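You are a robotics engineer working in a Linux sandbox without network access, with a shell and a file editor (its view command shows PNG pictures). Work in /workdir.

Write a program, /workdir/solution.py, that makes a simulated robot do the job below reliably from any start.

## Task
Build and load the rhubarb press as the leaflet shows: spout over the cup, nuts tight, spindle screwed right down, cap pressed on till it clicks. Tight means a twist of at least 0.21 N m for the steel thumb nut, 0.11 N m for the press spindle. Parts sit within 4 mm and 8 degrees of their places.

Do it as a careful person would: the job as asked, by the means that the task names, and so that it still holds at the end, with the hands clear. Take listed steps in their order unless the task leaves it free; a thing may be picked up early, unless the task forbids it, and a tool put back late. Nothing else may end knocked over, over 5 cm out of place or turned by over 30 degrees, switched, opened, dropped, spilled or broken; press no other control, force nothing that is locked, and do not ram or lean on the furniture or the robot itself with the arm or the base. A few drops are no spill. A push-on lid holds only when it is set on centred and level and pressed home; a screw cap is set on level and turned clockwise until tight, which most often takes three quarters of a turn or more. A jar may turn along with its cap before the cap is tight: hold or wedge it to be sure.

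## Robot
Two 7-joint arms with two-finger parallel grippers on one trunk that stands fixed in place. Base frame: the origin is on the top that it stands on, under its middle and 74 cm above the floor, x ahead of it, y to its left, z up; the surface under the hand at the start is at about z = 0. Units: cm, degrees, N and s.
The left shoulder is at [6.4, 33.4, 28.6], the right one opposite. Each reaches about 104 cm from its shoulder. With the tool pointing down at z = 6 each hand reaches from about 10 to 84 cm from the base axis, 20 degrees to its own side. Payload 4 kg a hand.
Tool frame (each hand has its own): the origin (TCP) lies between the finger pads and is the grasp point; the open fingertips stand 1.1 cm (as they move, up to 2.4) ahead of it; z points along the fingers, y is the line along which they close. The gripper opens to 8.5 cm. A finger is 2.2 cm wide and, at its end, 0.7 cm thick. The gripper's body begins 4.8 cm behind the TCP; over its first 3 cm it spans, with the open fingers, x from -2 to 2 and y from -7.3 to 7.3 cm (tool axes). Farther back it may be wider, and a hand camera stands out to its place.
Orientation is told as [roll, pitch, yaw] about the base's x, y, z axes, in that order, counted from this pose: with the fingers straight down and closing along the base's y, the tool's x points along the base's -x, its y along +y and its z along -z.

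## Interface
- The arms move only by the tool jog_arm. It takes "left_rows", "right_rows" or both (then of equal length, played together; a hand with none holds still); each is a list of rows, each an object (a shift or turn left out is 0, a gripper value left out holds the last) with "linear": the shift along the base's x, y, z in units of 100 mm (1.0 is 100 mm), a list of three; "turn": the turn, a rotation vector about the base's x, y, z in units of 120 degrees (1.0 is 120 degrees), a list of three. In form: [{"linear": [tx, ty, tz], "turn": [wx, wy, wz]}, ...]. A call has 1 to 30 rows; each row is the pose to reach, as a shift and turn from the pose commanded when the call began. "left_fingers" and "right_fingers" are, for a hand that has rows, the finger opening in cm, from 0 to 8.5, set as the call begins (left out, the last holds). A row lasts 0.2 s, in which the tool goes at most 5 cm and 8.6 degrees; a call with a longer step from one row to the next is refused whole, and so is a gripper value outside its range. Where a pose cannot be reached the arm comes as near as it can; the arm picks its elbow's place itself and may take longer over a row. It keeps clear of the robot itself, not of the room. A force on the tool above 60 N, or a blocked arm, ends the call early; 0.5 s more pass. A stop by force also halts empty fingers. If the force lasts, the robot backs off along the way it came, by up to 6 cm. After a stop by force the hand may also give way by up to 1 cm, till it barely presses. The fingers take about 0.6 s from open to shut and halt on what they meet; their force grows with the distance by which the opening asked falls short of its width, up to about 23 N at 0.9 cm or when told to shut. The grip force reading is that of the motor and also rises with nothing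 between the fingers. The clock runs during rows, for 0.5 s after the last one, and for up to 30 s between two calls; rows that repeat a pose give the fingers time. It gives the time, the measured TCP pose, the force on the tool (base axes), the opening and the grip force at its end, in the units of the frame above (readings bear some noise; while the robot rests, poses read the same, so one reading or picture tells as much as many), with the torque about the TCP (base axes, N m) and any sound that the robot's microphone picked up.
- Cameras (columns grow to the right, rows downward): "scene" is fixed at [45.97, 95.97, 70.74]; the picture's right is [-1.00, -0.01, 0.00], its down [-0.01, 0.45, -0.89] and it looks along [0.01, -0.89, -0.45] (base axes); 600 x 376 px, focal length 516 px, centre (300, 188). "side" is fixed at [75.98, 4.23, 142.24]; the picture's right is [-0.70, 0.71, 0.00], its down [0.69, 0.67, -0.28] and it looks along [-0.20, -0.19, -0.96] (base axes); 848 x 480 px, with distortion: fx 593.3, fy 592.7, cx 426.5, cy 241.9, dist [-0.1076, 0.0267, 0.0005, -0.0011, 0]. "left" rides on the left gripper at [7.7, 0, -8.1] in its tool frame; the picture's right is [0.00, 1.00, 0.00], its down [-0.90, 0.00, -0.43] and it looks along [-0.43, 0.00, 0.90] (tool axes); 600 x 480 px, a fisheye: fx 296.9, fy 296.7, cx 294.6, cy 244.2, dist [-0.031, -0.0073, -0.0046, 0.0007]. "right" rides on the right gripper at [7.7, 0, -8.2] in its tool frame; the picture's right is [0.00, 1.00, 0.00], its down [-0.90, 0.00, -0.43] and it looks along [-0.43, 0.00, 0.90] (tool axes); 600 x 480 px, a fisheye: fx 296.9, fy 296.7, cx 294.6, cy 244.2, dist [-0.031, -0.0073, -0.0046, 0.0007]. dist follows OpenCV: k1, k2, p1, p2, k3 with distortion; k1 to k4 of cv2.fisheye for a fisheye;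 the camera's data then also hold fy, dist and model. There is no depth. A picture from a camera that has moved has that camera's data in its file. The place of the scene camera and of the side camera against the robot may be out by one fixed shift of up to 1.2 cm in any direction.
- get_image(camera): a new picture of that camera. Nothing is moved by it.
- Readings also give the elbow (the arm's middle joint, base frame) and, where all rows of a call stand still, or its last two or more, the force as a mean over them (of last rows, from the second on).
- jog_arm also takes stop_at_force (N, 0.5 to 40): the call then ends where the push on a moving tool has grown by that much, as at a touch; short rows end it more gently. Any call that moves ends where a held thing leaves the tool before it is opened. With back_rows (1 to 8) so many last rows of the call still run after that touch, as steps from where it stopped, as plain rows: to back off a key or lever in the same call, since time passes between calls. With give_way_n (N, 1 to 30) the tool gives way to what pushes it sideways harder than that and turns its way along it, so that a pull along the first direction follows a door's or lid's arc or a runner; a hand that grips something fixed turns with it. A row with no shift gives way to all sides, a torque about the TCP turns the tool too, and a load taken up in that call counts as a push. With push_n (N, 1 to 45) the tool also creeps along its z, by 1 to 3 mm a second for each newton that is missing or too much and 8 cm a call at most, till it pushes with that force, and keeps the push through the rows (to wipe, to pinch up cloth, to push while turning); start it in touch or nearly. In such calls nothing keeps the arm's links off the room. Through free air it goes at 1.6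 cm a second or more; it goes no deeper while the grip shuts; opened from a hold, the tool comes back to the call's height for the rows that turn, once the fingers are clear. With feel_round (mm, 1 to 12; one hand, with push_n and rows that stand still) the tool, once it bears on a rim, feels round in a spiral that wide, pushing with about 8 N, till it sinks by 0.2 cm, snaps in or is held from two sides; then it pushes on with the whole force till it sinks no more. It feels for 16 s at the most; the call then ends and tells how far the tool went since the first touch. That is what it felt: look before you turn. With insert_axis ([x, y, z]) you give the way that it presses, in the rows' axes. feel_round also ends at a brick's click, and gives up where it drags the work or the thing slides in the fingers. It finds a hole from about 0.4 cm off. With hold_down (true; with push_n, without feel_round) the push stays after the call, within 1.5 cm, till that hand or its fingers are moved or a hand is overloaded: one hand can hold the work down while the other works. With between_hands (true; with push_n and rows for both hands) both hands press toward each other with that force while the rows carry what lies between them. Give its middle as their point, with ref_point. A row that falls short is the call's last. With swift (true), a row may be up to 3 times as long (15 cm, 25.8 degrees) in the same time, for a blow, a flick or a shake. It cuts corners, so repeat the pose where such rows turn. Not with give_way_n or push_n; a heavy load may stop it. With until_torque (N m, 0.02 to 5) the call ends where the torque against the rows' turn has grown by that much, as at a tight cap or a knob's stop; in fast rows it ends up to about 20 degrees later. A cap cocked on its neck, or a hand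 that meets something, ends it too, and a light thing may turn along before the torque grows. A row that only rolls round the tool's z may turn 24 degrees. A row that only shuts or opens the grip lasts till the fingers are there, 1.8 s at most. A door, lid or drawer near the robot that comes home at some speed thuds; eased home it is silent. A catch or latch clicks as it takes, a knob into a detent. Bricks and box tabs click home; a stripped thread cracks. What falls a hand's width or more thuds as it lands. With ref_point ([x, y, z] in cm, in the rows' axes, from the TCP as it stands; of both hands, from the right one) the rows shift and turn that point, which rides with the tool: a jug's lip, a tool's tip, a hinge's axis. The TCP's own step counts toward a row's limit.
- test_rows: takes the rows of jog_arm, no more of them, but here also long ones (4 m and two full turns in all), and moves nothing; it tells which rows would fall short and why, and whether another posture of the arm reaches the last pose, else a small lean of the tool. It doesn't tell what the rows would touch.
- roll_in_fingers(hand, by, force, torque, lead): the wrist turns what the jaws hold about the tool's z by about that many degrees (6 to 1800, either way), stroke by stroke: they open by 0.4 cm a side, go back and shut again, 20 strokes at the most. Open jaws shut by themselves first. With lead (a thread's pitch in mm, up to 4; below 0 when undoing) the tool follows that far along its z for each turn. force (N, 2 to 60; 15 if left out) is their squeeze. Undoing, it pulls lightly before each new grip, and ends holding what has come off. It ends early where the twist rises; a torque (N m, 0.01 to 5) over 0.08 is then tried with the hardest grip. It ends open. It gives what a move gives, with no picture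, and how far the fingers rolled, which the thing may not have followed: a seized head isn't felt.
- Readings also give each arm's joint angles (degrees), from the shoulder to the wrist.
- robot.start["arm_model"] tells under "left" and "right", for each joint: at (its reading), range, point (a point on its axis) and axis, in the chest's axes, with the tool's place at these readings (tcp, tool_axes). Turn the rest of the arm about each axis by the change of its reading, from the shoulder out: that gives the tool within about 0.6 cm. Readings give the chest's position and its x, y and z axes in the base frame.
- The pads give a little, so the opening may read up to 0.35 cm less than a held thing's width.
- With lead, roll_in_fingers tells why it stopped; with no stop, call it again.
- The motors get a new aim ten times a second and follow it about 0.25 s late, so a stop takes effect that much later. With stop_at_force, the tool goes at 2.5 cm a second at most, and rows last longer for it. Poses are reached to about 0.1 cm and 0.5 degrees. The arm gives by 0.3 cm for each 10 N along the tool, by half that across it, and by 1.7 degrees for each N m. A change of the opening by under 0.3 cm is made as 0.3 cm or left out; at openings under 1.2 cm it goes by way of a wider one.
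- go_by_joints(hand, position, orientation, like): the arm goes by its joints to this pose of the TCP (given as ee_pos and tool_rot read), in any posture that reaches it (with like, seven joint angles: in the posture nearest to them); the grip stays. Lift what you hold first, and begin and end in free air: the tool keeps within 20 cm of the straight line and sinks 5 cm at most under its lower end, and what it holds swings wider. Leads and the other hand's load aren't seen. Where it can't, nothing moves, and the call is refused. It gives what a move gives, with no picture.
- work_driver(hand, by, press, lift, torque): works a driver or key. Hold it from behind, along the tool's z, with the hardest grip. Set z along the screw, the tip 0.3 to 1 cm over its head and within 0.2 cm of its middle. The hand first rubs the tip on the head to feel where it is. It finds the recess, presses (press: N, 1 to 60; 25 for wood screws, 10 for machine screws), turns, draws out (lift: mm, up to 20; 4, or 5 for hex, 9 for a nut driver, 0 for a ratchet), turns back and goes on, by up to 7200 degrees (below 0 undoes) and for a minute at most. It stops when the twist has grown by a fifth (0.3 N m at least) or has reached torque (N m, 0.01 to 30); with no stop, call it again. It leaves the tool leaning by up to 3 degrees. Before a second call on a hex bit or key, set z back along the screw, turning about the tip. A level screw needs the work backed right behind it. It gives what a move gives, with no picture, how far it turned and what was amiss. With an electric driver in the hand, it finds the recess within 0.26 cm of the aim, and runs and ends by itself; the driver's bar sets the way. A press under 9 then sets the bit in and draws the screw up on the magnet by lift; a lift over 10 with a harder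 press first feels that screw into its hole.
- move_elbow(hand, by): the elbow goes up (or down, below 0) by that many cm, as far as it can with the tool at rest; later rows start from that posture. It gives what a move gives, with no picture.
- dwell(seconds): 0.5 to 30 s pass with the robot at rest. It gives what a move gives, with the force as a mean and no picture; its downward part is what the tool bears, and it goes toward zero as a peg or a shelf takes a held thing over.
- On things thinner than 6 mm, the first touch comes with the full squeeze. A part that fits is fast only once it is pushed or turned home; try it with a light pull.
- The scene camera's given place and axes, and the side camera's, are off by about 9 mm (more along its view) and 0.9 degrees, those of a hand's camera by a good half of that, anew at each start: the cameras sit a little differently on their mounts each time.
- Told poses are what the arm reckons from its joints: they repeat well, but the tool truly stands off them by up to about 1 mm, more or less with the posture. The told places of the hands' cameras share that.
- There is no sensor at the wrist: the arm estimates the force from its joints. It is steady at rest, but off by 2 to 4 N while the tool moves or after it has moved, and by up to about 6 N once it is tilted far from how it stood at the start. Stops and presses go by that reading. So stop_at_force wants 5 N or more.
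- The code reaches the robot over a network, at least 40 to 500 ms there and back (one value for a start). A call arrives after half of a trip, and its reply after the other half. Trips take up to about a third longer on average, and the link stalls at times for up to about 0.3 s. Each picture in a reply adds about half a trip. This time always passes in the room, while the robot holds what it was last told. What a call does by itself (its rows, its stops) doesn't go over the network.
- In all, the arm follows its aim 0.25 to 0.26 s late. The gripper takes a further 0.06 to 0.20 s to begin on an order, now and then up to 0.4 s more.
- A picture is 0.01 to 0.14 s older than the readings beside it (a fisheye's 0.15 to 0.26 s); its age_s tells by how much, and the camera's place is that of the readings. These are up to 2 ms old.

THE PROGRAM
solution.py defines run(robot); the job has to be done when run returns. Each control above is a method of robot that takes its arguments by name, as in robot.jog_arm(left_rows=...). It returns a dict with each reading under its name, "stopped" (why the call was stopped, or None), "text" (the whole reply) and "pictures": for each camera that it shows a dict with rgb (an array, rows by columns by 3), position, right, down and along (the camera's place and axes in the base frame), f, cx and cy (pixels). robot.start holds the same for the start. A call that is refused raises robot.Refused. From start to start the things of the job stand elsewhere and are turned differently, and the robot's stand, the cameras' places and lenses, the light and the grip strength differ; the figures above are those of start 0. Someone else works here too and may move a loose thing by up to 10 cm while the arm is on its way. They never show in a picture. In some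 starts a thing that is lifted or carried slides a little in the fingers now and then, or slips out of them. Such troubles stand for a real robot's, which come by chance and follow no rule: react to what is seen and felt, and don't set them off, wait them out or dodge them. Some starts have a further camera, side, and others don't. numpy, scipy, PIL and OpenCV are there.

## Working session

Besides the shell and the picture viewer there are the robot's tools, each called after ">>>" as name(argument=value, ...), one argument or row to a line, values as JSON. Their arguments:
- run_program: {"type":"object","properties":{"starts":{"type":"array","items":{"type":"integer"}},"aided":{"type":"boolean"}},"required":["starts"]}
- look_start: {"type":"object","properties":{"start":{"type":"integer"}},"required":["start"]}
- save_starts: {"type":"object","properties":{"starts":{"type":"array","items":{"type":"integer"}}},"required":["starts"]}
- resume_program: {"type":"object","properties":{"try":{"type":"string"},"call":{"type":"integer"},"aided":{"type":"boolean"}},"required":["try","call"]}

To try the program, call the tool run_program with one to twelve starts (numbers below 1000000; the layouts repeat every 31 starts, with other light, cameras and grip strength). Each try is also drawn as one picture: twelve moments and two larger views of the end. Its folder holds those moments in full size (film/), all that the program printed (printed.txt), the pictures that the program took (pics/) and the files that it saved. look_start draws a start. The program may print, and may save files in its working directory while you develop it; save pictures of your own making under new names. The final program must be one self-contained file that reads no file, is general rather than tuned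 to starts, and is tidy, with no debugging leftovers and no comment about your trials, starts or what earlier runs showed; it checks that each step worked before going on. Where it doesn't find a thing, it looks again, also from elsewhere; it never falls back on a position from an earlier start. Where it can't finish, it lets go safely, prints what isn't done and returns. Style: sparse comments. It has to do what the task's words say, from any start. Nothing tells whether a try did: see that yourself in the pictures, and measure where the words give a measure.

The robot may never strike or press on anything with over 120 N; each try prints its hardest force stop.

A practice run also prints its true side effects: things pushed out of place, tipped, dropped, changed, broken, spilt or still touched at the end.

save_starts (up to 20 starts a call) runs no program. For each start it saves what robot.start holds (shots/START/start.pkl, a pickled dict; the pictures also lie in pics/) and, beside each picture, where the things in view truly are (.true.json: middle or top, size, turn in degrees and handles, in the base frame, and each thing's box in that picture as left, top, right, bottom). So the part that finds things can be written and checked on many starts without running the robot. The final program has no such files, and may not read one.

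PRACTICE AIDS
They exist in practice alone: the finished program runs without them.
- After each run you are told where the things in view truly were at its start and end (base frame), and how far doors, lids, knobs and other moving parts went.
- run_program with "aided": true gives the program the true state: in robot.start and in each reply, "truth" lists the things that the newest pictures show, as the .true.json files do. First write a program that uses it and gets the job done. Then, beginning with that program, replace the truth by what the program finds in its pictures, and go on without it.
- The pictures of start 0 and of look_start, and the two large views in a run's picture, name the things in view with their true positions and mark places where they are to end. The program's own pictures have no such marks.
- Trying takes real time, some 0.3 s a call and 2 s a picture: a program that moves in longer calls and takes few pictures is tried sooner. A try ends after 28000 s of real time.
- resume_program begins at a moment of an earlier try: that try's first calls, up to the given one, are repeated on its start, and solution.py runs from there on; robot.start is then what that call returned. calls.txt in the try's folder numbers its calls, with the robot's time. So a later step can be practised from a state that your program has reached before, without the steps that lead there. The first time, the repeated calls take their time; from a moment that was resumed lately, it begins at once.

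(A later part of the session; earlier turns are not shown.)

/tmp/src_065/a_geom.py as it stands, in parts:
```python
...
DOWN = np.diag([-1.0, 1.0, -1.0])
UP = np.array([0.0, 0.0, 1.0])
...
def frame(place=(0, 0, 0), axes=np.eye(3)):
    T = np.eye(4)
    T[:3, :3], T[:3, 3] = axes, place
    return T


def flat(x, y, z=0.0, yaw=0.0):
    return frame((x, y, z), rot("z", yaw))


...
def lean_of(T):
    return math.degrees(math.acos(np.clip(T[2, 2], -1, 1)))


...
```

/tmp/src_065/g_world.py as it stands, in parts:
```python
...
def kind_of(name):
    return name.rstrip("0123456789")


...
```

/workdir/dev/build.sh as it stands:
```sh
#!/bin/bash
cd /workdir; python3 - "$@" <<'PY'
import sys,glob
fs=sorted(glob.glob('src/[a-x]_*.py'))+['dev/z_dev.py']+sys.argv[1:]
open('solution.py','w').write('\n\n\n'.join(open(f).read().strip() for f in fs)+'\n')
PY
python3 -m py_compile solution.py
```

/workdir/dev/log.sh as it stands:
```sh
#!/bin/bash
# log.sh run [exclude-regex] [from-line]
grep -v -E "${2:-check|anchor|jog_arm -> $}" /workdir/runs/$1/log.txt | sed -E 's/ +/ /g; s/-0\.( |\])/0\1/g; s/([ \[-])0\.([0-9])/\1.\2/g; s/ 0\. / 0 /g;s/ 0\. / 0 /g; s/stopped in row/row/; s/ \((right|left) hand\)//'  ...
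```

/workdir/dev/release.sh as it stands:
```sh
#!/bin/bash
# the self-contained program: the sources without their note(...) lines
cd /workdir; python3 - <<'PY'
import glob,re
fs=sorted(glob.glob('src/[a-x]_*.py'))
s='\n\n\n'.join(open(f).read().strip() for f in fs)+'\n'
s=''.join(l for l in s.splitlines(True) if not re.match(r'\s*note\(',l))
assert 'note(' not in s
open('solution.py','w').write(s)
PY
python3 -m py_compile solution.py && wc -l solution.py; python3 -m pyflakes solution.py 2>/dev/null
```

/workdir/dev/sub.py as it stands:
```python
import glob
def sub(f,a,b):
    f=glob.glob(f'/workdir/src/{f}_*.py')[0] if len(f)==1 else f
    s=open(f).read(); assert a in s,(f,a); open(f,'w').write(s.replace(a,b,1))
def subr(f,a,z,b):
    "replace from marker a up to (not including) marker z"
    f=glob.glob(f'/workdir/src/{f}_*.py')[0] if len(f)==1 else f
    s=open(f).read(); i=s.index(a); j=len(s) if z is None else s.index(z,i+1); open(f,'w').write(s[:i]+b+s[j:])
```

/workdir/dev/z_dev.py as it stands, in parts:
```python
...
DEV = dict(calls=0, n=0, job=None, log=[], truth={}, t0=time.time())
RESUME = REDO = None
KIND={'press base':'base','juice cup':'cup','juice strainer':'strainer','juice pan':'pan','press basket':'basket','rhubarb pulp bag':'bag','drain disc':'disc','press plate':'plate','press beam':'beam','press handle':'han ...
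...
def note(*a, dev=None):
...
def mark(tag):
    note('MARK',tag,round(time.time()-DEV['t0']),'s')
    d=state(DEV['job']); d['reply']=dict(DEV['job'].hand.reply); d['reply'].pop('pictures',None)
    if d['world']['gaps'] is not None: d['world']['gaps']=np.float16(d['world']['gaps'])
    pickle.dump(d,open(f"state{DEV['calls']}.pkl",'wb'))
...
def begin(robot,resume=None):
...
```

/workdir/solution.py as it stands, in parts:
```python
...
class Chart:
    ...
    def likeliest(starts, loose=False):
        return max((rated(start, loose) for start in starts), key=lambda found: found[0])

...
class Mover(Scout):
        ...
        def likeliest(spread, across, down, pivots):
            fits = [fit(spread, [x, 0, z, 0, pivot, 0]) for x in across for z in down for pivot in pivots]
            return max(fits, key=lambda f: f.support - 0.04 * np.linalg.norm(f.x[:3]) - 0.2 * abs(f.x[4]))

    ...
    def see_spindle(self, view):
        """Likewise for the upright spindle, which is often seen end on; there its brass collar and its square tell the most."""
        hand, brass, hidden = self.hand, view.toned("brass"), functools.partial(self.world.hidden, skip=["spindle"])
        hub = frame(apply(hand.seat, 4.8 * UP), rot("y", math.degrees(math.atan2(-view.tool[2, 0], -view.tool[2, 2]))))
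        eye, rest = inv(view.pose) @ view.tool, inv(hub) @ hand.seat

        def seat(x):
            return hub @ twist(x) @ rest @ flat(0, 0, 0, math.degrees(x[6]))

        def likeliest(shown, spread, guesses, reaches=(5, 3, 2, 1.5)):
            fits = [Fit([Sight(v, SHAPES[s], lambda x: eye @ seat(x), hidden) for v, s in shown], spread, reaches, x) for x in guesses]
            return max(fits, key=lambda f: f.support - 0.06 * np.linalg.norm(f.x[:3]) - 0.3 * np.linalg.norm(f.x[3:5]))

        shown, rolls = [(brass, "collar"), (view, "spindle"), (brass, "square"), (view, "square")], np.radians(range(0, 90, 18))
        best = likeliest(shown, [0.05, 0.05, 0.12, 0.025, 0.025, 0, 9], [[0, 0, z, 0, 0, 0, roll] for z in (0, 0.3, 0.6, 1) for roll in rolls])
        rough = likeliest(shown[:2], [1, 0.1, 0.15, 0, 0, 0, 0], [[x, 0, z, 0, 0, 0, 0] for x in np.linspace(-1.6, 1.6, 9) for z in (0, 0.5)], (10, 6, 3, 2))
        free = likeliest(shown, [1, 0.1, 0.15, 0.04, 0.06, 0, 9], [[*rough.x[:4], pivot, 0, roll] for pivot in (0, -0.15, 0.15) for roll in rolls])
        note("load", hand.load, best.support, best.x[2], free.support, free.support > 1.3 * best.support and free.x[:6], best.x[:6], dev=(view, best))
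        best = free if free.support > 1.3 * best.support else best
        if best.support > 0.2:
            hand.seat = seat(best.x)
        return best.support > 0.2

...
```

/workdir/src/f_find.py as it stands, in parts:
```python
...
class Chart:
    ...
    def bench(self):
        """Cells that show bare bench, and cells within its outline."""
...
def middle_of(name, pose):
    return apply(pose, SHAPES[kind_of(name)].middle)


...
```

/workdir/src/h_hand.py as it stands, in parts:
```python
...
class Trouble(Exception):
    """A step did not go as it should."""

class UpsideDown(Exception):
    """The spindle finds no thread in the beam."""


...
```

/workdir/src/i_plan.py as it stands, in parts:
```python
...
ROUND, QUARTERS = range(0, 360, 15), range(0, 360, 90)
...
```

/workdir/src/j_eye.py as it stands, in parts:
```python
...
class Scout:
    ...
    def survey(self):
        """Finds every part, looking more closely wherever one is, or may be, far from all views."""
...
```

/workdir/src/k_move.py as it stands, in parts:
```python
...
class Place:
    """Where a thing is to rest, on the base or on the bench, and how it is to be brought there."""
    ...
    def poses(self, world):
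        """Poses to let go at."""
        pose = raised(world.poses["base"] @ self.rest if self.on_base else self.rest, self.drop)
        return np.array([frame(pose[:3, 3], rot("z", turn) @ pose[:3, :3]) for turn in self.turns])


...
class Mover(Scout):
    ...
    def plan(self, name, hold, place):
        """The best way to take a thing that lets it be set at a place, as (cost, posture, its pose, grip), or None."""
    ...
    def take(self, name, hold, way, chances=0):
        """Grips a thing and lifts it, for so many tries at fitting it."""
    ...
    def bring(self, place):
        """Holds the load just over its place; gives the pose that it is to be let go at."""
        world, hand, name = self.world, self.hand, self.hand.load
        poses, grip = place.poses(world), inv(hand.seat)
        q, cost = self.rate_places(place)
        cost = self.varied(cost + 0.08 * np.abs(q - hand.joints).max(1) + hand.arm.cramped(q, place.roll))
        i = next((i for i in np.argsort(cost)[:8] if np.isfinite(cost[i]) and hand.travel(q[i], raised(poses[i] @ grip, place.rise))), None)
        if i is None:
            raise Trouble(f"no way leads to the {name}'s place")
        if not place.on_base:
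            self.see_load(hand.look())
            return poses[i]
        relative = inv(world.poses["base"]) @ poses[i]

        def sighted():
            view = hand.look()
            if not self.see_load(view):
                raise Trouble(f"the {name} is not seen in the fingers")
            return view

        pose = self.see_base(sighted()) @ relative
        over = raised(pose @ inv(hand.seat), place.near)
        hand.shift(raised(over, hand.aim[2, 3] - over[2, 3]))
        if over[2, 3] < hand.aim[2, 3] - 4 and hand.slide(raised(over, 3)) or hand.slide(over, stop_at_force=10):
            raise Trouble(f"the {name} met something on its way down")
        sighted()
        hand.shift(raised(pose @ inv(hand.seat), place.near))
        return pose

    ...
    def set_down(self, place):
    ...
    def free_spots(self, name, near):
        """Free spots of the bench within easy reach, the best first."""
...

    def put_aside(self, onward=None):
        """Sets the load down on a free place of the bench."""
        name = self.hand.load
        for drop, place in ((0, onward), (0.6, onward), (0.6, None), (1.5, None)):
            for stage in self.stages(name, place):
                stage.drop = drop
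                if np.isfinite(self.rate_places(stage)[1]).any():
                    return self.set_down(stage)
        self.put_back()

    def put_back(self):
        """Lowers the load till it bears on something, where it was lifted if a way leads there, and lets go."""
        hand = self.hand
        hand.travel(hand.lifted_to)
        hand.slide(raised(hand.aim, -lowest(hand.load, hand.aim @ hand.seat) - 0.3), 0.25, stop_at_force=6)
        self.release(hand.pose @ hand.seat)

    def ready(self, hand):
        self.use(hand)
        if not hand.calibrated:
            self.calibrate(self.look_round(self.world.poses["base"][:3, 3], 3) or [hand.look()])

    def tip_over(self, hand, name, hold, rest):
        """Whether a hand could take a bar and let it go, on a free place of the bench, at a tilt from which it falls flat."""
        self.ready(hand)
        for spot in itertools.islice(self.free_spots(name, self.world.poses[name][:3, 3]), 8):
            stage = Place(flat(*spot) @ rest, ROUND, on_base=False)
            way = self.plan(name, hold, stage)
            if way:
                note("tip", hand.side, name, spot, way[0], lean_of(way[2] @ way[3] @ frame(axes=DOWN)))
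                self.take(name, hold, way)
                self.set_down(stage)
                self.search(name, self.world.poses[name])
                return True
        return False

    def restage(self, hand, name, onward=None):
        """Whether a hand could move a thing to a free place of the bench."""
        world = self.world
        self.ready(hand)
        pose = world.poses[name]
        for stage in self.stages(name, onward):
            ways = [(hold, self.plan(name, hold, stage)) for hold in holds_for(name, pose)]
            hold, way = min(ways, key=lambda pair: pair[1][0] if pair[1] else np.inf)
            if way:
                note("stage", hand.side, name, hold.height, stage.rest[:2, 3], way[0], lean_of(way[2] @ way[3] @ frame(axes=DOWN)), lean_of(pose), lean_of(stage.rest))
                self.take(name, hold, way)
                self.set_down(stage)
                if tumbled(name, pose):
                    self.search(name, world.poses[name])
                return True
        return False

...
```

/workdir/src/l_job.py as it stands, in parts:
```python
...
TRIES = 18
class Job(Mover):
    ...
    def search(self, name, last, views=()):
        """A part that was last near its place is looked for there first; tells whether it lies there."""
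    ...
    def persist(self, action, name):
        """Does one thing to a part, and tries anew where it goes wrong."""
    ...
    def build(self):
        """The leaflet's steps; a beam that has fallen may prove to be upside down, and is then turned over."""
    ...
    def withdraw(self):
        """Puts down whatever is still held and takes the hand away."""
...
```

```bash
cd /workdir && cat src/g_world.py; cat src/b_arm.py; ls runs/071_start14 | head -20; dev/log.sh 071_start14 | head -20
```

```text
# ---------------------------------------------------------------- the room and paths through it

TALLEST, GRAIN = 27.0, 0.75


def kind_of(name):
    return name.rstrip("0123456789")


def depth_within(sides, points):
    """How far points lie within a convex outline, given as rows of a normal and an offset."""
    return -(points[..., :2] @ sides[:, :2].T + sides[:, 2]).max(-1)


class World:
    """Where things are, and how much room there is among them."""

    def __init__(self):
        self.poses = {}
        self.fixtures = [Shape([tube(4.8, 0, 6), box(8.5, 3.8, 4, 14, x=-2.5), box(5, 2.3, 12, 100, x=-3)])]
        self.parked, self.built = {}, []
        self.gaps, self.corner = None, None
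        self.walls = self.edges = np.array([[0, 0, -1e3]])
        self.free = np.zeros((0, 4))

    def put(self, name, pose):
        """Notes where a thing is; what is built on the base goes along with it."""
        for rider in self.built if name == "base" else ():
            self.poses[rider] = pose @ inv(self.poses["base"]) @ self.poses[rider]
        self.poses[name] = pose

    def clutter(self, points):
        """Distance to whatever is not part of the job."""
        if self.gaps is None:
            return points[..., 2] - TALLEST
        x, y, z = np.moveaxis((points - self.corner) / GRAIN, -1, 0)
        return ndimage.map_coordinates(self.gaps, [y, x, z], order=1, mode="nearest")

    def things(self, skip=(), also=()):
        return [(SHAPES[kind_of(name)], pose) for name, pose in [*self.poses.items(), *also] if name not in skip]

    def clearance(self, points, radii, skip=(), sunk=0.0, most=4.0):
        """Least distance to anything, for each row of balls."""
        room = np.minimum(points[..., 2] + sunk, most + radii)
        room = np.minimum(room, self.clutter(points))
        room = np.minimum(room, depth_within(self.walls, points))
        for shape, pose in self.things(skip) + [(shape, np.eye(4)) for shape in [*self.fixtures, *self.parked.values()]]:
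            near = np.linalg.norm(points - apply(pose, shape.middle), axis=-1) < shape.reach + most + radii
            if near.any():
                local = apply(inv(pose), points[near])
                room[near] = np.minimum(room[near], shape.distance(local))
        return (room - radii).min(-1)

    def hidden(self, view, points, skip=(), grow=0.08):
        """Which points the fingers or other things hide from a view."""
        eye, hidden = view.pose[:3, 3], np.zeros(len(points), bool)
        rays = unit(points - eye)
        fingers = [] if view.tool is None else [(finger_shape(view.gap), view.tool)]
        for shape, pose in self.things(skip, view.load.items()) + fingers:
            toward = apply(pose, shape.middle) - eye
            near = toward @ toward - (rays @ toward) ** 2 < (shape.reach + 2 * grow) ** 2
            if near.any():
                back = inv(pose)
                hidden[near] |= shape.hides(apply(back, eye), apply(back, points[near] - 3 * grow * rays[near]), grow)
        return hidden


def carry(poses, points):
    return np.einsum("nij,mj->nmi", poses[:, :3, :3], points) + poses[:, None, :3, 3]


def link_clearance(arm, world, q, balls):
    """Room between the arm's links and the things or its own hand."""
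    tools, joints, _ = arm.chain(q)
    t = np.linspace(0, 1, 7)[None, :, None]
    upper, fore = (joints[:, i:i + 1] + t * (joints[:, i + 2:i + 3] - joints[:, i:i + 1]) for i in (1, 3))
    links = np.hstack([upper[:, 3:], fore])
    bulky = balls[balls[:, 3] > 0.8]
    own = np.linalg.norm(carry(tools, bulky[:, :3])[:, :, None] - upper[:, None, :5], axis=-1) - bulky[:, 3:] - 5.0
    return np.minimum(world.clearance(links, np.full(links.shape[1], 5.0)), own.min((1, 2)))


def posture_clearance(arm, world, q, balls):
    return np.minimum(world.clearance(carry(arm.chain(q)[0], balls[:, :3]), balls[:, 3]), link_clearance(arm, world, q, balls))


def plan_path(arm, world, balls, start, goal, margin=2.0):
    """Clear ways from one posture to another, as lists of postures, the cheapest first."""
    room, known = functools.partial(posture_clearance, arm, world, balls=balls), {}

    def clear(a, b):
        key = (a.tobytes(), b.tobytes())
        if key not in known:
            ends = arm.chain([a, b])[0]
            n = 3 + int(np.abs(a - b).max() / 6 + np.linalg.norm(ends[0, :3, 3] - ends[1, :3, 3]) / 1.5)
            r = room(np.linspace(a, b, n))
            wanted = np.full(n, margin)
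            for end, posture in ((0, start), (-1, goal)):
                if (a, b)[end] is posture:
                    wanted = np.minimum(wanted, r[end] - 0.1 + 0.4 * np.abs(np.linspace(0, 1, n) + end) * margin)
            known[key] = bool((r >= wanted).all())
        return known[key]

    def above(q):
        T = arm.chain(q)[0][0]
        w = T[:3, 3] - arm.wrist * T[:3, 2] - arm.shoulder
        inward = unit([w[0], w[1], 0]) * np.clip((50 - math.hypot(w[0], w[1])) / 30, -0.7, 0.7)
        lifts = [(dz, pull) for dz in (3, 7, 12, 18, 26) for pull in (0, 1)]
        goals = np.array([shifted(T, dz * (UP + pull * inward)) for dz, pull in lifts])
        found, ok = arm.refine(np.tile(q, (len(goals), 1)), goals, np.array([1, 1, 0, 1, 1, 1, 1.0]), 15)
        ok &= (arm.slack(found) > 0.3) & (np.abs(found - q).max(1) < 70)
        return [(0, q)] + [(dz + pull, f) for (dz, pull), f, good in zip(lifts, found, ok) if good]

    ends = []
    for (_, a), (_, b) in sorted(itertools.product(above(start), above(goal)), key=lambda ab: ab[0][0] + ab[1][0]):
        if (a is start or clear(start, a)) and (b is goal or clear(b, goal)):
            ends.append((a, b))
            if clear(a, b):
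                yield [q for q in (a, b) if q is not start and q is not goal] + [goal]
    random = np.random.default_rng(0)
    for a, b in ends[::max(len(ends) // 12, 1)]:
        detours = a + random.random((40, 1)) * (b - a) + random.normal(size=(40, 7)) * [15, 10, 5, 15, 5, 15, 60]
        for via in detours[(room(detours) > margin) & (arm.slack(detours) > 0.5)][:12]:
            if clear(a, via) and clear(via, b):
                yield [q for q in (a, via, b) if q is not start and q is not goal] + [goal]


def map_walls(world, bench, shoulders):
    """Walls may rise wherever the bench ends, but not where the leaflet's reader would stand."""
    inside = [bench[:, :2], *(ring(20, 0)[:, :2] + shoulder[:2] for shoulder in shoulders)]
    for name, pose in world.poses.items():
        if name == "leaflet":
            front = pose[:2, 1] * np.sign(pose[:2, 1] @ (world.poses["base"] - pose)[:2, 3])
            inside.append(bench[:, :2] + 35 * front)
        else:
            inside.append(ring(12, 0)[:, :2] + pose[:2, 3])
    corners = cv2.approxPolyDP(cv2.convexHull(np.float32(np.vstack(inside))), 1.5, True)
    world.walls, world.edges = ConvexHull(corners[:, 0]).equations, ConvexHull(bench[:, :2]).equations


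def map_clutter(world, views, shoulders):
    """Bounds the height of whatever else stands about, and notes where the bench is bare."""
    chart = Chart(world, views, world.poses["base"][:2, 3], 72, GRAIN)
    top = chart.bench()[1]
    map_walls(world, chart.cells[top], shoulders)

    def sees_bench(points):
        seen, bare = np.zeros((2, len(points)), bool)
        for view in views:
            pixels = view.project(points)
            shown = view.inside(pixels) & ~world.hidden(view, points, grow=0.5)
            seen |= shown
            bare |= shown & (likeness(view.sample(pixels, view.tones), "bench") > 0.5)
        return seen, bare

    seen, bare = np.zeros((2, *top.shape), bool)
    seen[top], bare[top] = sees_bench(chart.cells[top])
    known = np.zeros(top.shape, np.uint8)
    for name, pose in world.poses.items():
        cv2.fillConvexPoly(known, np.int32(np.round((footprint(name, pose) - chart.cells[0, 0, :2]) / chart.step)), 1)
    known = ndimage.binary_dilation(known, iterations=2)
    for shape in world.fixtures:
        known |= shape.distance(chart.cells.reshape(-1, 3) + 5 * UP).reshape(top.shape) < 4
    other = ndimage.binary_opening(ndimage.binary_erosion(top, iterations=2) & seen & ~bare & ~known, np.ones((2, 2)))
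    heights = np.interp(ndimage.distance_transform_edt(~top) * chart.step, [8, 9, 30, 31], [0, 6, 6, TALLEST])
    for z in np.arange(0.5, TALLEST, 1.5):
        heights[other] = z + 1.5
        if other.any():
            other[other] = ~sees_bench(chart.cells[other] + UP * (z + 1.5))[1]
    levels = np.arange(0, 36, chart.step)
    world.gaps = np.float32(ndimage.distance_transform_edt(heights[..., None] <= levels) * chart.step - 0.6)
    world.corner = chart.cells[0, 0]
    room = ndimage.distance_transform_edt(top & (heights == 0) & (bare | known)) * chart.step
    world.free = np.dstack([chart.cells, room])[::4, ::4].reshape(-1, 4)


# ---------------------------------------------------------------- arm model

class Arm:
    """Kinematics of one arm, for many postures at a time."""

    def __init__(self, start, side):
        model = start["arm_model"][side]
        chest = frame(start["chest position"], np.array(start["chest axes"]).T)
        self.at = np.array(model["at"])
        self.low, self.high = np.array(model["range"]).T
        self.low[1] = -20  # the elbow stays near the shoulder till the walls are known
        self.points = apply(chest, model["point"])
        self.axes = unit(np.array(model["axis"]) @ chest[:3, :3].T)
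        self.tool = chest @ frame(model["tcp"], Rotation.from_matrix(np.array(model["tool_axes"]).T).as_matrix())
        self.cross = np.array([np.cross(np.eye(3), a) for a in self.axes])
        tool, points, axes = (v[0] for v in self.chain(np.zeros((1, 7))))
        self.sign = np.sign([axes[i, 1 if i % 2 else 2] for i in range(7)])
        self.straight = tool[:3, :3]
        self.shoulder = np.array([*points[0, :2], points[1, 2]])
        self.upper, self.fore = points[3, 2] - points[1, 2], points[5, 2] - points[3, 2]
        self.wrist = tool[2, 3] - points[5, 2]

    def chain(self, q):
        """Tool frames, and the points and axes of the joints."""
        a = np.radians(np.atleast_2d(q) - self.at)
        n = len(a)
        R, t = np.tile(np.eye(3), (n, 1, 1)), np.zeros((n, 3))
        points, axes = np.empty((n, 7, 3)), np.empty((n, 7, 3))
        for i, K in enumerate(self.cross):
            points[:, i], axes[:, i] = R @ self.points[i] + t, R @ self.axes[i]
            R = R @ (np.eye(3) + np.sin(a[:, i, None, None]) * K + (1 - np.cos(a[:, i, None, None])) * (K @ K))
            t = points[:, i] - R @ self.points[i]
        T = np.tile(np.eye(4), (n, 1, 1))
        T[:, :3, :3], T[:, :3, 3] = R, t
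        return T @ self.tool, points, axes

    def refine(self, q, goals, free=np.ones(7), rounds=8):
        """Postures near q that reach the goals, and which of them do."""
        q = np.array(q, float)
        for _ in range(rounds + 1):
            T, points, axes = self.chain(q)
            turn = Rotation.from_matrix(goals[:, :3, :3] @ T[:, :3, :3].transpose(0, 2, 1)).as_rotvec()
            error = np.hstack([goals[:, :3, 3] - T[:, :3, 3], 30 * turn])
            miss = np.linalg.norm(error, axis=1)
            if miss.max() < 0.02:
                break
            J = np.concatenate([np.cross(axes, T[:, None, :3, 3] - points), 30 * axes], 2) * free[:, None]
            step = J @ np.linalg.solve(J.transpose(0, 2, 1) @ J + 0.3 * np.eye(6), error[..., None])
            q += np.clip(np.degrees(step[..., 0]), -20, 20)
        return q, miss < 0.1

    def solve(self, goals, swivel=0.0):
        """Elbow-up postures with the third joint at swivel, and how far they keep from their limits."""
        goals = np.asarray(goals).reshape(-1, 4, 4)
        w = goals[:, :3, 3] - self.wrist * goals[:, :3, 2] - self.shoulder
        bend = np.arccos(np.clip(((w ** 2).sum(1) - self.upper ** 2 - self.fore ** 2) / (2 * self.upper * self.fore), -1, 1))
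        s = math.radians(swivel)
        a, b, c = self.fore * np.sin(bend) * math.cos(s), self.fore * np.sin(bend) * math.sin(s), self.upper + self.fore * np.cos(bend)
        lift = np.arccos(np.clip(w[:, 2] / np.hypot(a, c), -1, 1)) - np.arctan2(a, c)
        swing = np.arctan2(w[:, 1], w[:, 0]) - np.arctan2(b, a * np.cos(lift) + c * np.sin(lift))
        forearm = Rotation.from_euler("ZYZ", np.c_[swing, lift, np.full(len(w), s)]) * Rotation.from_euler("Y", bend[:, None])
        M = forearm.as_matrix().transpose(0, 2, 1) @ goals[:, :3, :3] @ self.straight.T
        roll = np.arctan2(M[:, 1, 2], M[:, 0, 2])
        roll = np.where(np.abs(roll) > math.pi / 2, roll - np.copysign(math.pi, roll), roll)
        M = Rotation.from_euler("Z", -roll[:, None]).as_matrix() @ M
        q = np.degrees(np.c_[swing, lift, np.full(len(w), s), bend, roll,
                             np.arctan2(M[:, 0, 2], M[:, 2, 2]), np.arctan2(M[:, 1, 0], M[:, 1, 1])]) * self.sign
        q, ok = self.refine(q, goals, np.array([1, 1, 0, 1, 1, 1, 1.0]))
        q = wrap(q)
        return q, np.where(ok, self.slack(q), -1.0)

    def cramped(self, q, roll):
        """By how much the wrist lacks the room to roll so far either way."""
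        return np.maximum(roll - np.minimum(q[..., 6] - self.low[6], self.high[6] - q[..., 6]), 0)

    def slack(self, q):
        """Least room to a joint limit or to a straight wrist, where jogs go astray, as a share of the room wanted."""
        wanted = np.array([10, 8, 10, 2.5, 10, 4, 12.0])
        room = np.minimum(q - self.low, self.high - q)
        room[..., 3] = np.minimum(self.high[3] - q[..., 3], (q[..., 3] - 12) / 4)
        room[..., 5] = np.minimum(room[..., 5], (np.abs(q[..., 5]) - 4) / 4)
        return (room / wanted).min(-1)


calls.txt
film
film.png
fit001.jpg
fit002.jpg
fit003.jpg
log.txt
pics
printed.txt
solution.py
start.pkl
state38.pkl
views.pkl
[12|p3] calibrated 3 [-.15 .27 1.46 .18 .29 -.29] [43.64 48.66 0 ]
[22|p6] calibrated 6 [-.05 .18 1.45 .08 .18 -.22] [43.68 48.66 0 ]
[22|p6] survey 3 missing [] wanted 12
[31|p9] survey 6 missing [] wanted 3
[38|p11] survey 8 missing [] wanted 0
[38|p11] MARK survey 100 s
[38|p11] tip left beam [ 34.68 -14.34 0 ] 46.97 58.00
[45|p12] gripped beam 3.40 [-.8 -.4 5.4]
[47|p13]#1 seat beam .74 [0. .05 0 0 .02 .07]
[48|p13] TROUBLE beam no way leads to the beam's place
[49|p13] refused go_by_joints it found no way there; n [ 67. 67. 27. 56. -10. 118. -162.] [ 4. 19. -33. 102. -49. 81. 66.] [20. -4. 39.]
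[55|p14]#2 load beam .27 -.36 .76 [-.22 -.04 -.03 0 4.01 .02]
[57|p14] jog_arm -> row 4: force
[57|p14] lowered .62 [ 1.7 -2.9 -2.7]
[63|p15] search beam 1 [.07 .11]
[72|p18] rests beam .82 [171, -31] free .82 173 .61 -.06 [25.77 .74 .88]
[72|p18] tip left beam [ 37.68 -14.34 0 ] 47.43 58.00
[81|p19] gripped beam 3.40 [ 1.7 -2.2 7. ]
[83|p20]#3 seat beam .81 [ .03 .02 .01 0 -.07 -.02]
[84|p20] TROUBLE beam no way leads to the beam's place
```

```bash
cd /workdir && python3 - <<'PY'
import sys; sys.path.insert(0,'dev')
from sub import *
sub('h','''class UpsideDown(Exception):''','''class NoWay(Trouble):
    """The arm can't get to where it should."""


class UpsideDown(Exception):''')
sub('k','''raise Trouble(f"no way leads to the {name}'s place")''','''raise NoWay(f"no way leads to the {name}'s place")''')
subr('k','    def put_aside(self, onward=None):','    def put_back(self):','''    def unload(self, stages):
        """Whether the load could be set down at one of these places; if not, it is put back."""
        for stage in stages:
            with contextlib.suppress(NoWay):
                self.set_down(stage)
                return True
        self.put_back()
        return False

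    def put_aside(self, onward=None):
        """Sets the load down on a free place of the bench."""
        name, choices = self.hand.load, ((0, onward), (0.6, onward), (0.6, None), (1.5, None))
        self.unload(dataclasses.replace(stage, drop=drop) for drop, place in choices for stage in self.stages(name, place))

''')
subr('k','    def tip_over(self, hand, name, hold, rest):','    def restage(self','''    def tip_over(self, hand, name, hold, rest):
        """Whether a hand could take a bar and let it go, on a free place of the bench, at a tilt from which it falls flat."""
        self.ready(hand)
        near = self.world.poses[name][:3, 3]

        def stages():
            return (Place(flat(*spot) @ rest, ROUND, on_base=False) for spot in itertools.islice(self.free_spots(name, near), 8))

        way = next(filter(None, (self.plan(name, hold, stage) for stage in stages())), None)
        if way is None:
            return False
        note("tip", hand.side, name, way[0], lean_of(way[2] @ way[3] @ frame(axes=DOWN)))
        self.take(name, hold, way)
        tipped = self.unload(stages())
        self.search(name, self.world.poses[name])
        return tipped

''')
PY
cat > dev/undo.py <<'EOF'
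DEV['cap']=2600; TRIES=6
def true_of(job,name):
    ts=[t for t in DEV['truth'] if KIND.get(t['name'])==kind_of(name)]
    if not ts: return 'unseen',None
    t=ts[0]; return f"true {t['centre']} t{t['tilt']} err {np.array(t['centre'])-middle_of(name,job.world.poses[name])}",t['tilt']
@guarded
def run(robot):
    job=begin(robot,RESUME); job.left=["beam","nut1","nut2","spindle"]
    if not RESUME:
        job.survey(); mark('survey')
        job.persist(job.turn_over,'beam'); note('FLIPPED',*true_of(job,'beam')); mark('flipped')
    try: job.build()
    except (Trouble, UpsideDown, robot.Refused) as t: print(t); note('GAVE UP',t)
    job.withdraw()
    print("not done: " + ", ".join(job.left) if job.left else "the press is built and loaded")
EOF
dev/build.sh dev/undo.py
```

```text
(no output)
```

>>> run_program(
  starts=[14,1,6],
  aided=true,
)

```text
start 14: the program ran to its end; ended at 3108 s after 562 calls; force stops 0; side effects: none; picture: runs/072_start14/film.png
truly, at the start (base frame, cm): press base middle [41.0, 46.3, 9.2], turned -48.0 degrees; juice cup middle [16.4, 40.0, 1.8], turned 34.0 degrees; juice strainer middle [25.7, 54.6, 1.3], turned -90.0 degrees; juice pan middle [49.0, 65.4, 1.1], turned -143.0 degrees; press basket middle [55.7, 79.2, 2.9], turned -94.0 degrees; rhubarb pulp bag middle [81.1, 58.8, 0.9], turned 171.0 degrees; drain disc middle [66.6, 73.4, 0.5], turned 156.0 degrees; rhubarb pulp bag middle [58.0, 52.1, 0.9], turned 111.0 degrees; press plate middle [69.9, 49.7, 1.4], turned -48.0 degrees; press beam middle [24.8, 8.8, 0.9], turned -60.0 degrees; press handle middle [23.0, 22.6, 0.7], turned -42.0 degrees; steel thumb nut middle [31.5, 26.6, 0.8], turned 85.0 degrees; steel thumb nut middle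 [47.3, 28.6, 0.8], turned -33.0 degrees; press spindle middle [25.8, 38.6, 4.2], turned -136.0 degrees; spindle cap middle [22.5, 34.1, 0.9], turned -80.0 degrees; rhubarb press leaflet middle [62.7, 16.0, 13.3], turned -148.0 degrees
truly, at the end (base frame, cm): press base middle [41.0, 46.3, 9.2], turned -48.0 degrees; juice cup middle [16.4, 40.0, 1.8], turned 34.0 degrees; juice strainer middle [25.7, 54.6, 1.3], turned -90.0 degrees; juice pan middle [49.0, 65.4, 1.1], turned -143.0 degrees; press basket middle [55.7, 79.2, 2.9], turned -94.0 degrees; rhubarb pulp bag middle [81.1, 58.8, 0.9], turned 171.0 degrees; drain disc middle [66.6, 73.4, 0.5], turned 156.0 degrees; rhubarb pulp bag middle [58.0, 52.1, 0.9], turned 111.0 degrees; press plate middle [69.9, 49.7, 1.4], turned -48.0 degrees; press beam middle [25.8, 3.6, 0.9], turned -15.0 degrees; press handle middle [23.0, 22.6, 0.7], turned -42.0 degrees; steel thumb nut middle [52.7, 33.8, 0.8], turned 116.0 degrees; steel thumb nut middle [61.7, 42.8, 0.8], turned 26.0 degrees; press spindle middle [38.2, 24.4, 1.4], turned -37.0 degrees; spindle cap middle [22.5, 34.1, 0.9], turned -80.0 degrees
spindle: the fingers find no spindle to turn
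spindle: the spindle is right down and turns freely
beam: no hand can turn the beam over
beam: no hand can turn the beam over
beam: the fingers met something on the way down to the beam
beam: not where they were: beam
beam: no hand can turn the beam over
beam: no hand can turn the beam over
the beam could not be fitted
not done: beam, nut1, nut2, spindle

start 1: the program ran to its end; ended at 1848 s after 684 calls; force stops 0; side effects: pr spindle is still touched; picture: runs/072_start1/film.png
truly, at the start (base frame, cm): press base middle [54.1, -35.7, 9.2], turned 135.0 degrees; juice cup middle [61.4, -17.8, 1.8], turned 128.0 degrees; juice strainer middle [44.7, -11.0, 1.3], turned 29.0 degrees; juice pan middle [79.0, -42.1, 1.1], turned 143.0 degrees; press basket middle [95.1, -50.0, 2.9], turned -171.0 degrees; rhubarb pulp bag middle [67.3, -50.3, 0.9], turned 17.0 degrees; drain disc middle [61.5, -61.3, 0.5], turned -111.0 degrees; rhubarb pulp bag middle [48.7, -55.7, 0.9], turned 89.0 degrees; press plate middle [66.9, -27.7, 1.4], turned -136.0 degrees; press beam middle [19.1, -5.8, 0.9], turned 106.0 degrees; press handle middle [38.3, -38.9, 0.7], turned -59.0 degrees; steel thumb nut middle [48.8, -20.6, 0.8], turned -98.0 degrees; steel thumb nut middle [41.6, -21.4, 0.8], turned 117.0 degrees; press spindle middle [54.7, -13.2, 1.4], turned 67.0 degrees; spindle cap middle [39.1, -6.7, 0.9], turned -85.0 degrees; rhubarb press leaflet middle [24.5, -55.1, 13.3], turned 134.0 degrees
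truly, at the end (base frame, cm): press base middle [54.1, -35.7, 9.2], turned 135.0 degrees; juice cup middle [61.4, -17.8, 1.8], turned 128.0 degrees; juice strainer middle [44.7, -10.8, 1.3], turned 30.0 degrees; juice pan middle [79.0, -42.1, 1.1], turned 143.0 degrees; press basket middle [95.1, -50.0, 2.9], turned -171.0 degrees; rhubarb pulp bag middle [67.3, -50.3, 0.9], turned 17.0 degrees; drain disc middle [61.5, -61.3, 0.5], turned -111.0 degrees; rhubarb pulp bag middle [48.7, -55.7, 0.9], turned 89.0 degrees; press plate middle [67.0, -27.7, 1.4], turned -135.0 degrees; press beam middle [51.7, -38.3, 16.7], turned 135.0 degrees; press handle middle [38.3, -38.9, 0.7], turned -59.0 degrees; steel thumb nut middle [45.7, -32.3, 18.4], turned 91.0 degrees; steel thumb nut middle [57.5, -44.0, 18.4], turned 59.0 degrees; press spindle middle [37.2, -24.9, 69.3], turned 82.0 degrees; spindle cap middle [39.1, -6.7, 0.9], turned -85.0 degrees
nut1: the thread of the nut1 has not caught
spindle: the fingers find no spindle to turn
spindle: the spindle is not on the press
spindle: the fingers find no spindle to turn
spindle: the spindle is not on the press
spindle: the spindle ends +3.3 cm off its height
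spindle: the fingers find no spindle to turn
the spindle could not be fitted
not done: spindle

start 6: the program ran to its end; ended at 3107 s after 627 calls; force stops 0; side effects: none; picture: runs/072_start6/film.png
truly, at the start (base frame, cm): press base middle [45.3, -28.3, 9.2], turned 134.0 degrees; juice cup middle [47.6, -6.7, 1.8], turned 63.0 degrees; juice strainer middle [55.4, -15.4, 1.3], turned -74.0 degrees; juice pan middle [67.8, -36.3, 1.1], turned 142.0 degrees; press basket middle [83.3, -41.0, 2.9], turned -127.0 degrees; rhubarb pulp bag middle [36.7, -40.0, 0.9], turned -140.0 degrees; drain disc middle [71.2, -56.3, 0.5], turned 104.0 degrees; rhubarb pulp bag middle [58.1, -47.4, 0.9], turned 17.0 degrees; press plate middle [62.3, -65.6, 1.4], turned -51.0 degrees; press beam middle [20.4, 8.7, 0.9], turned 148.0 degrees; press handle middle [18.3, -11.5, 0.7], turned 156.0 degrees; steel thumb nut middle [41.9, -10.8, 0.8], turned -48.0 degrees; steel thumb nut middle [28.4, -20.7, 0.8], turned -51.0 degrees; press spindle middle [37.6, -0.3, 1.4], turned 112.0 degrees; spindle cap middle [36.2, 9.4, 0.9], turned -118.0 degrees; rhubarb press leaflet middle [28.4, -58.8, 13.3], turned 139.0 degrees
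truly, at the end (base frame, cm): press base middle [45.3, -28.3, 9.2], turned 134.0 degrees; juice cup middle [47.6, -6.7, 1.8], turned 63.0 degrees; juice strainer middle [55.4, -15.4, 1.3], turned -74.0 degrees; juice pan middle [67.8, -36.3, 1.1], turned 142.0 degrees; press basket middle [83.3, -41.0, 2.9], turned -127.0 degrees; rhubarb pulp bag middle [36.7, -40.0, 0.9], turned -140.0 degrees; drain disc middle [71.2, -56.3, 0.5], turned 104.0 degrees; rhubarb pulp bag middle [58.1, -47.4, 0.9], turned 17.0 degrees; press plate middle [62.3, -65.6, 1.4], turned -51.0 degrees; press beam middle [42.8, -30.8, 16.7], turned -46.0 degrees; press handle middle [18.3, -11.5, 0.7], turned 156.0 degrees; steel thumb nut middle [37.0, -24.8, 18.4], turned -92.0 degrees; steel thumb nut middle [48.5, -36.7, 18.4], turned 104.0 degrees; press spindle middle [42.8, -30.8, 17.4], turned 135.0 degrees; spindle cap middle [36.2, 9.4, 0.9], turned -118.0 degrees
spindle: the spindle is right down and turns freely
the press is built and loaded
```

```bash
cd /workdir; dev/log.sh 072_start6 'check|anchor|jog_arm -> $|load|seat|lowered|roll_in_f' | tail -n +6 | head -90
```

```text
[34|p10] MARK survey 99 s
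[34|p10] tip right beam 37.44 52.00
[41|p11] gripped beam 3.39 [-1.6 -2.9 2.1]
[44|p12] refused go_by_joints it found no way there; n [ 26. 51. -6. 99. -44. 67. 148.] [ 28. 61. 0 90. -60. 101. -25.] [25. 7. 19.]
[50|p13] jog_arm -> row 11: force
[57|p14] search beam 1 [ 1.24 -1. ]
[66|p17] rests beam .81 [147, -26] free .82 148 .17 -.06 [19.89 10.01 .87]
[66|p17] FLIPPED true [19.9, 9.9, .9] t180 err [ 0 -.11 0 ] 180
[66|p17] MARK flipped 179 s
[66|p17] ways beam (1, 0)
[73|p18] gripped beam 3.39 [ 1.5 .3 -3.9]
[87|p21] jog_arm -> row 10: force
[92|p22]#8 inspect beam .68 .93 [-.05 .01] .24
[92|p22] MARK beam 216 s
[92|p22] ways nut1 (3, 0)
[100|p23] gripped nut1 3.00 [ .1 .6 -2.4]
[102|p24] inland nut1 13.01 16.63
[115|p26] jog_arm -> row 7: force
[117|p26] jog_arm -> row 7: force
[127|p27] rolled 720.00 .45 -.01 -59.00
[129|p27] rolled 720.00 .20 -.07 -59.60
[131|p27] rolled 647.00 the twist at the wrist rose to the torque asked for .00 -.02 -3.00
[133|p27] rolled 2.00 the twist at the wrist rose to the torque asked for .00 -.01 -5.40
[145|p30]#14 measure nut1 .66 [ 8.23 .01 17.67] 15.00
[145|p30] MARK nut1 402 s
[145|p30] ways nut2 (27, 0)
[154|p31] gripped nut2 2.91 [-.2 -.7 -1.8]
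[169|p34] jog_arm -> row 7: force
[171|p34] jog_arm -> row 8: force
[181|p35] rolled 720.00 .46 -.06 -41.30
[183|p35] rolled 720.00 .21 .08 -42.20
[185|p35] rolled 676.00 the twist at the wrist rose to the torque asked for .00 .08 -134.90
[187|p35] rolled 1.00 the twist at the wrist rose to the torque asked for .00 -.03 -137.40
[199|p38]#20 measure nut2 .64 [-8.37 .05 17.7 ] 45.00
[199|p38] MARK nut2 593 s
[199|p38] ways spindle (21, 29)
[207|p39] gripped spindle 2.97 [-1.6 -1.8 -2.1]
[209|p40] inland spindle 8.74 14.23
[234|p44] rolled 720.00 .65 .63 -60.60
[236|p44] rolled 720.00 .30 .99 -59.80
[238|p44] rolled 720.00 .00 1.29 -43.10
[240|p44] rolled 720.00 .00 1.29 -42.70
[242|p44] rolled 720.00 .00 1.32 -43.00
[244|p44] rolled 720.00 .00 1.31 -42.40
[246|p44] rolled 720.00 .00 1.42 -47.50
[248|p44] rolled 720.00 .00 1.40 -47.30
[250|p44] rolled 720.00 .00 1.42 -47.40
[252|p44] rolled 720.00 .00 1.47 -46.50
[264|p47]#27 measure spindle .68 [-.08 -.02 13.56] -104.41
[264|p47] stage right spindle 4.80 [21.09 2.35] 43.00 10.00 .00 77.40
[271|p48] gripped spindle 2.91 [ .7 -2. -2.6]
[280|p50] jog_arm -> row 7: force
[282|p50] MARK off spindle 1167 s
[293|p53]#30 measure nut2 .65 [-8.3 0 17.63] 45.00
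[300|p54] unrolled -720.00 None 4.53 .24 136.60
[301|p54] unrolled -720.00 None 4.20 .55 136.50
[302|p54] unrolled -720.00 None 4.20 .82 137.00
[303|p54] unrolled -230.00 it has come off its thread and is still held 2.76 1.37 172.40
[311|p55] jog_arm -> row 10: force
[316|p56] search nut2 1 [.05 .06]
[327|p59] rests nut2 .68 [86, -8, 2] free .70 92 4.55 -.04 [ 42.76 -48.58 .82]
[327|p59] MARK off nut2 1420 s
[339|p62]#33 measure nut1 .66 [ 8.28 .03 17.69] 15.00
[346|p63] unrolled -720.00 None 4.41 .22 27.80
[347|p63] unrolled -720.00 None 4.20 .49 154.00
[348|p63] unrolled -720.00 None 4.20 .80 154.10
[349|p63] unrolled -210.00 it has come off its thread and is still held 2.76 1.40 171.60
[355|p64] jog_arm -> row 8: force
[360|p65] search nut1 1 [.04 .12]
[370|p68] rests nut1 .59 [63, 2, 7] free .63 73 4.53 -.05 [ 39.74 -12.59 .81]
[370|p68] MARK off nut1 1648 s
[370|p68] stage right beam 1.00 [15.78 14.35] 2.03 .00 .00 .00
[378|p69] gripped beam 3.39 [-1.1 -4. -1.5]
[386|p71] jog_arm -> row 10: force
[388|p71] MARK off beam 1675 s
[399|p74] calibrated 3 [ .45 -.18 -.47 -.07 -.07 -.38] [ 42.75 -30.83 0 ]
[399|p74] tip left beam 44.67 52.00
[406|p75] gripped beam 3.39 [.1 2.1 4.5]
[410|p76] refused go_by_joints it found no way there; n [ 57. 54. -39. 88. 24. 103. 164.] [ 21. 61. 0 91. -23. 112. -10.] [23. 14. 19.]
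[416|p77] jog_arm -> row 11: force
[423|p78] search beam 1 [ .85 -.03]
[432|p81] rests beam .86 [190, -5] free .86 191 .25 -.03 [16.71 14.34 .89]
[432|p81] MARK turned 1761 s
[435|p81] ways beam (30, 32)
[444|p82] gripped beam 3.39 [ .1 -1.6 -.1]
[458|p85] jog_arm -> row 10: force
[463|p86]#45 inspect beam .65 .93 [-.11 0 ] -.00
[463|p86] MARK beam 1819 s
[463|p86] ways nut1 (2, 0)
[472|p87] gripped nut1 2.76 [-.5 -1.9 -2.5]
```

```bash
cd /workdir && dev/log.sh 072_start1 'check|anchor|jog_arm -> $|seat' | awk '/MARK nut2/{f=1} f' | head -70
```

```text
[216|p41] MARK nut2 636 s
[216|p41] ways spindle (36, 35)
[224|p42] gripped spindle 2.97 [-1. -.8 .1]
[226|p43] inland spindle 5.38 9.25
[232|p44]#25 load spindle .45 -.10 .44 False [ .07 .07 -.1 .23 .35 0 ]
[236|p45]#27 load spindle .51 -.05 .49 False [ 0 .02 -.05 -.52 -.03 0 ]
[238|p45] jog_arm -> row 7: force
[238|p45] lowered 3.03 [-1.8 .2 .8]
[240|p45] jog_arm -> row 3: force
[240|p45] lowered 3.02 [-1.1 -.8 .5]
[243|p45] jog_arm -> row 8: force
[243|p45] lowered 3.04 [-.4 -.2 .6]
[245|p45] jog_arm -> row 3: force
[245|p45] lowered 3.03 [-.6 -.1 .4]
[248|p45] jog_arm -> row 7: force
[248|p45] lowered 3.04 [ .3 -1.1 2.4]
[250|p45] jog_arm -> row 3: force
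[250|p45] lowered 3.05 [-.1 -1.3 2.7]
[253|p45] jog_arm -> row 7: force
[253|p45] lowered 2.99 [-2. -.1 1.4]
[255|p45] jog_arm -> row 4: force
[255|p45] lowered 2.98 [-1.6 -1.1 1.6]
[258|p45] jog_arm -> row 7: force
[258|p45] lowered 2.98 [-1.9 -.3 1.3]
[260|p45] jog_arm -> row 4: force
[260|p45] lowered 2.96 [-.7 .1 0 ]
[263|p45] jog_arm -> row 7: force
[263|p45] lowered 2.98 [-.8 -1.6 2.3]
[265|p45] jog_arm -> row 4: force
[265|p45] lowered 2.96 [-.2 -1.8 1.8]
[268|p45] jog_arm -> row 7: force
[268|p45] lowered 2.98 [-.7 -.6 1. ]
[270|p45] jog_arm -> row 3: force
[270|p45] lowered 2.97 [-.3 .4 1.2]
[273|p45] jog_arm -> row 7: force
[273|p45] lowered 3.01 [-1.7 -.2 .8]
[275|p45] jog_arm -> row 3: force
[275|p45] lowered 3.00 [ .2 -.1 1.6]
[278|p45] jog_arm -> row 7: force
[278|p45] lowered 3.00 [-1.4 -1.1 1. ]
[280|p45] jog_arm -> row 3: force
[280|p45] lowered 2.98 [-.2 -1.4 .2]
[283|p45] jog_arm -> row 7: force
[283|p45] lowered 2.97 [-1.9 -.8 1. ]
[285|p45] jog_arm -> row 3: force
[285|p45] lowered 2.94 [ .1 -1.7 1.2]
[288|p45] jog_arm -> row 7: force
[288|p45] lowered 2.94 [-1.4 .1 1.4]
[290|p45] jog_arm -> row 4: force
[290|p45] lowered 2.88 [-.8 -.8 2. ]
[293|p45] jog_arm -> row 8: force
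[293|p45] lowered 2.88 [-.2 .3 1.3]
[295|p45] jog_arm -> row 4: force
[295|p45] lowered 2.74 [-.2 -.4 1.1]
[298|p45] jog_arm -> row 9: force
[298|p45] lowered 2.71 [-.5 -.7 -1.3]
[300|p45] jog_arm -> row 4: force
[300|p45] lowered 2.47 [-.8 .2 -.9]
[303|p45] jog_arm -> row 10: force
[303|p45] lowered 2.34 [-1.5 -.9 -.3]
[306|p45] jog_arm -> row 9: force
[306|p45] lowered -.18 [-1.1 -.9 1.9]
[308|p46]#28 load spindle .25 -.02 .25 False [ .08 -.04 -.02 -.83 -.01 0 ]
[319|p47] roll_in_fingers -> heard: thud | fingers rolled: 315.0 | strokes: 5 | stopped: the grip shut on nothing
[319|p47] TROUBLE spindle the fingers find no spindle to turn
[330|p50]#30 measure spindle .18 [-.06 -.12 15.35] 175.26
[330|p50] TROUBLE spindle the spindle is not on the press
[334|p51]#32 inspect spindle .18 1 [.26 .82] -6.14
[337|p52] search spindle 1 [14.58 3.06]
[347|p55] rests spindle .48 [25, 30] free .54 42 89.97 .02 [ 64.59 -34.81 1.48]
```

```bash
cd /workdir && dev/log.sh 072_start14 'check|anchor|jog_arm -> $|seat|load|lowered|rolled' | awk '/MARK nut2/{f=1} f' | head -90
```

```text
[205|p39] MARK nut2 617 s
[205|p39] ways spindle (47, 10)
[213|p40] gripped spindle 2.93 [.1 .2 1.5]
[254|p45] TROUBLE spindle the fingers find no spindle to turn
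[265|p48]#27 measure spindle .65 [-.03 -.03 13.51] 3.80
[303|p52]#29 measure spindle .67 [-.05 -.03 13.5 ] 5.68
[303|p52] stage left spindle 4.80 [40.01 27.65] 62.69 10.00 .00 77.40
[310|p53] gripped spindle 2.88 [.8 .4 1.1]
[319|p55] jog_arm -> row 11: force
[321|p55] MARK off spindle 1560 s
[332|p58]#32 measure nut2 .63 [-8.3 -.05 17.63] -150.00
[350|p60] jog_arm -> row 10: force
[355|p61] search nut2 1 [.04 .18]
[364|p64] rests nut2 .64 [73, -5, 4] free .70 86 3.71 -.07 [52.73 33.77 .79]
[364|p64] MARK off nut2 1792 s
[375|p67]#35 measure nut1 .55 [ 8.33 0 17.62] -60.00
[393|p69] jog_arm -> row 10: force
[398|p70] search nut1 1 [.08 .2 ]
[407|p73] rests nut1 .66 [80, -13, -1] free .69 88 2.42 -.09 [61.73 42.76 .74]
[407|p73] MARK off nut1 2014 s
[407|p73] stage left beam 1.00 [28.69 .65] 3.02 .00 .00 .00
[414|p74] gripped beam 3.40 [.4 1. 3. ]
[423|p76] jog_arm -> row 9: force
[425|p76] MARK off beam 2041 s
[432|p77] calibrated 1 [ .13 -.01 .01 -.03 -.06 -.11] [43.66 48.54 0 ]
[435|p77] stage left beam 1.00 [ 37.69 -14.35] 5.94 .00 .00 .00
[443|p78] gripped beam 3.40 [ .3 -.4 2.5]
[451|p80] jog_arm -> row 9: force
[453|p80] TROUBLE beam no hand can turn the beam over
[459|p80] stage left beam 1.00 [25.69 -2.35] 4.38 .00 .00 .00
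[467|p81] gripped beam 3.40 [-.4 2.5 3. ]
[475|p83] jog_arm -> row 11: force
[477|p83] TROUBLE beam no hand can turn the beam over
[483|p83] stage left beam 1.00 [ 25.69 -23.35] 13.73 .00 .00 .00
[490|p84] jog_arm -> row 3: force
[490|p84] TROUBLE beam the fingers met something on the way down to the beam
[496|p84] stage left beam 1.00 [ 25.69 -20.35] 9.72 .00 .00 .00
[501|p85] search beam 1 [3.69 4.91]
[510|p88] rests beam .76 [162, -9] free .80 174 1.32 -.01 [29.38 2.58 .94]
[510|p88] TROUBLE beam not where they were: beam
[515|p88] stage left beam 1.00 [ 34.69 -17.35] 13.01 .00 .00 .00
[523|p89] gripped beam 3.40 [-1.4 0 .2]
[531|p91] jog_arm -> row 10: force
[533|p91] TROUBLE beam no hand can turn the beam over
[539|p91] stage left beam 1.00 [25.69 3.65] 14.65 10.00 .00 .00
[547|p92] gripped beam 3.40 [-.5 0 3. ]
[555|p94] jog_arm -> row 8: force
[557|p94] TROUBLE beam no hand can turn the beam over
[557|p94] GAVE UP the beam could not be fitted
```

```bash
cd /workdir && python3 - <<'PY'
import sys; sys.path.insert(0,'dev')
from sub import *
sub('k','''        rough = likeliest(shown[:2], [1, 0.1, 0.15, 0, 0, 0, 0], [[x, 0, z, 0, 0, 0, 0] for x in np.linspace(-1.6, 1.6, 9) for z in (0, 0.5)], (10, 6, 3, 2))
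''','''        slips = [[x, 0, z, 0, 0, 0, 0] for x in np.linspace(-1.6, 1.6, 9) for z in (0, 0.5)]
        rough = likeliest(shown[:2], [1, 0.1, 0.15, 0, 0, 0, 0], slips, (10, 6, 3, 2))
''')
PY
dev/release.sh; python3 dev/lint.py; awk '{ if (length($0)>150) print FILENAME": "FNR": "length($0) }' solution.py; cp solution.py /tmp/release_073.py; rm -rf /tmp/src_073; cp -r src /tmp/src_073
```

```text
2396 solution.py
default never given plan_path margin
default never given __init__ half
default never given __init__ power
default never given __init__ bend
default never given blots most
default never given reachable most
var unscrew stopped 2199
long lines 0 150
```

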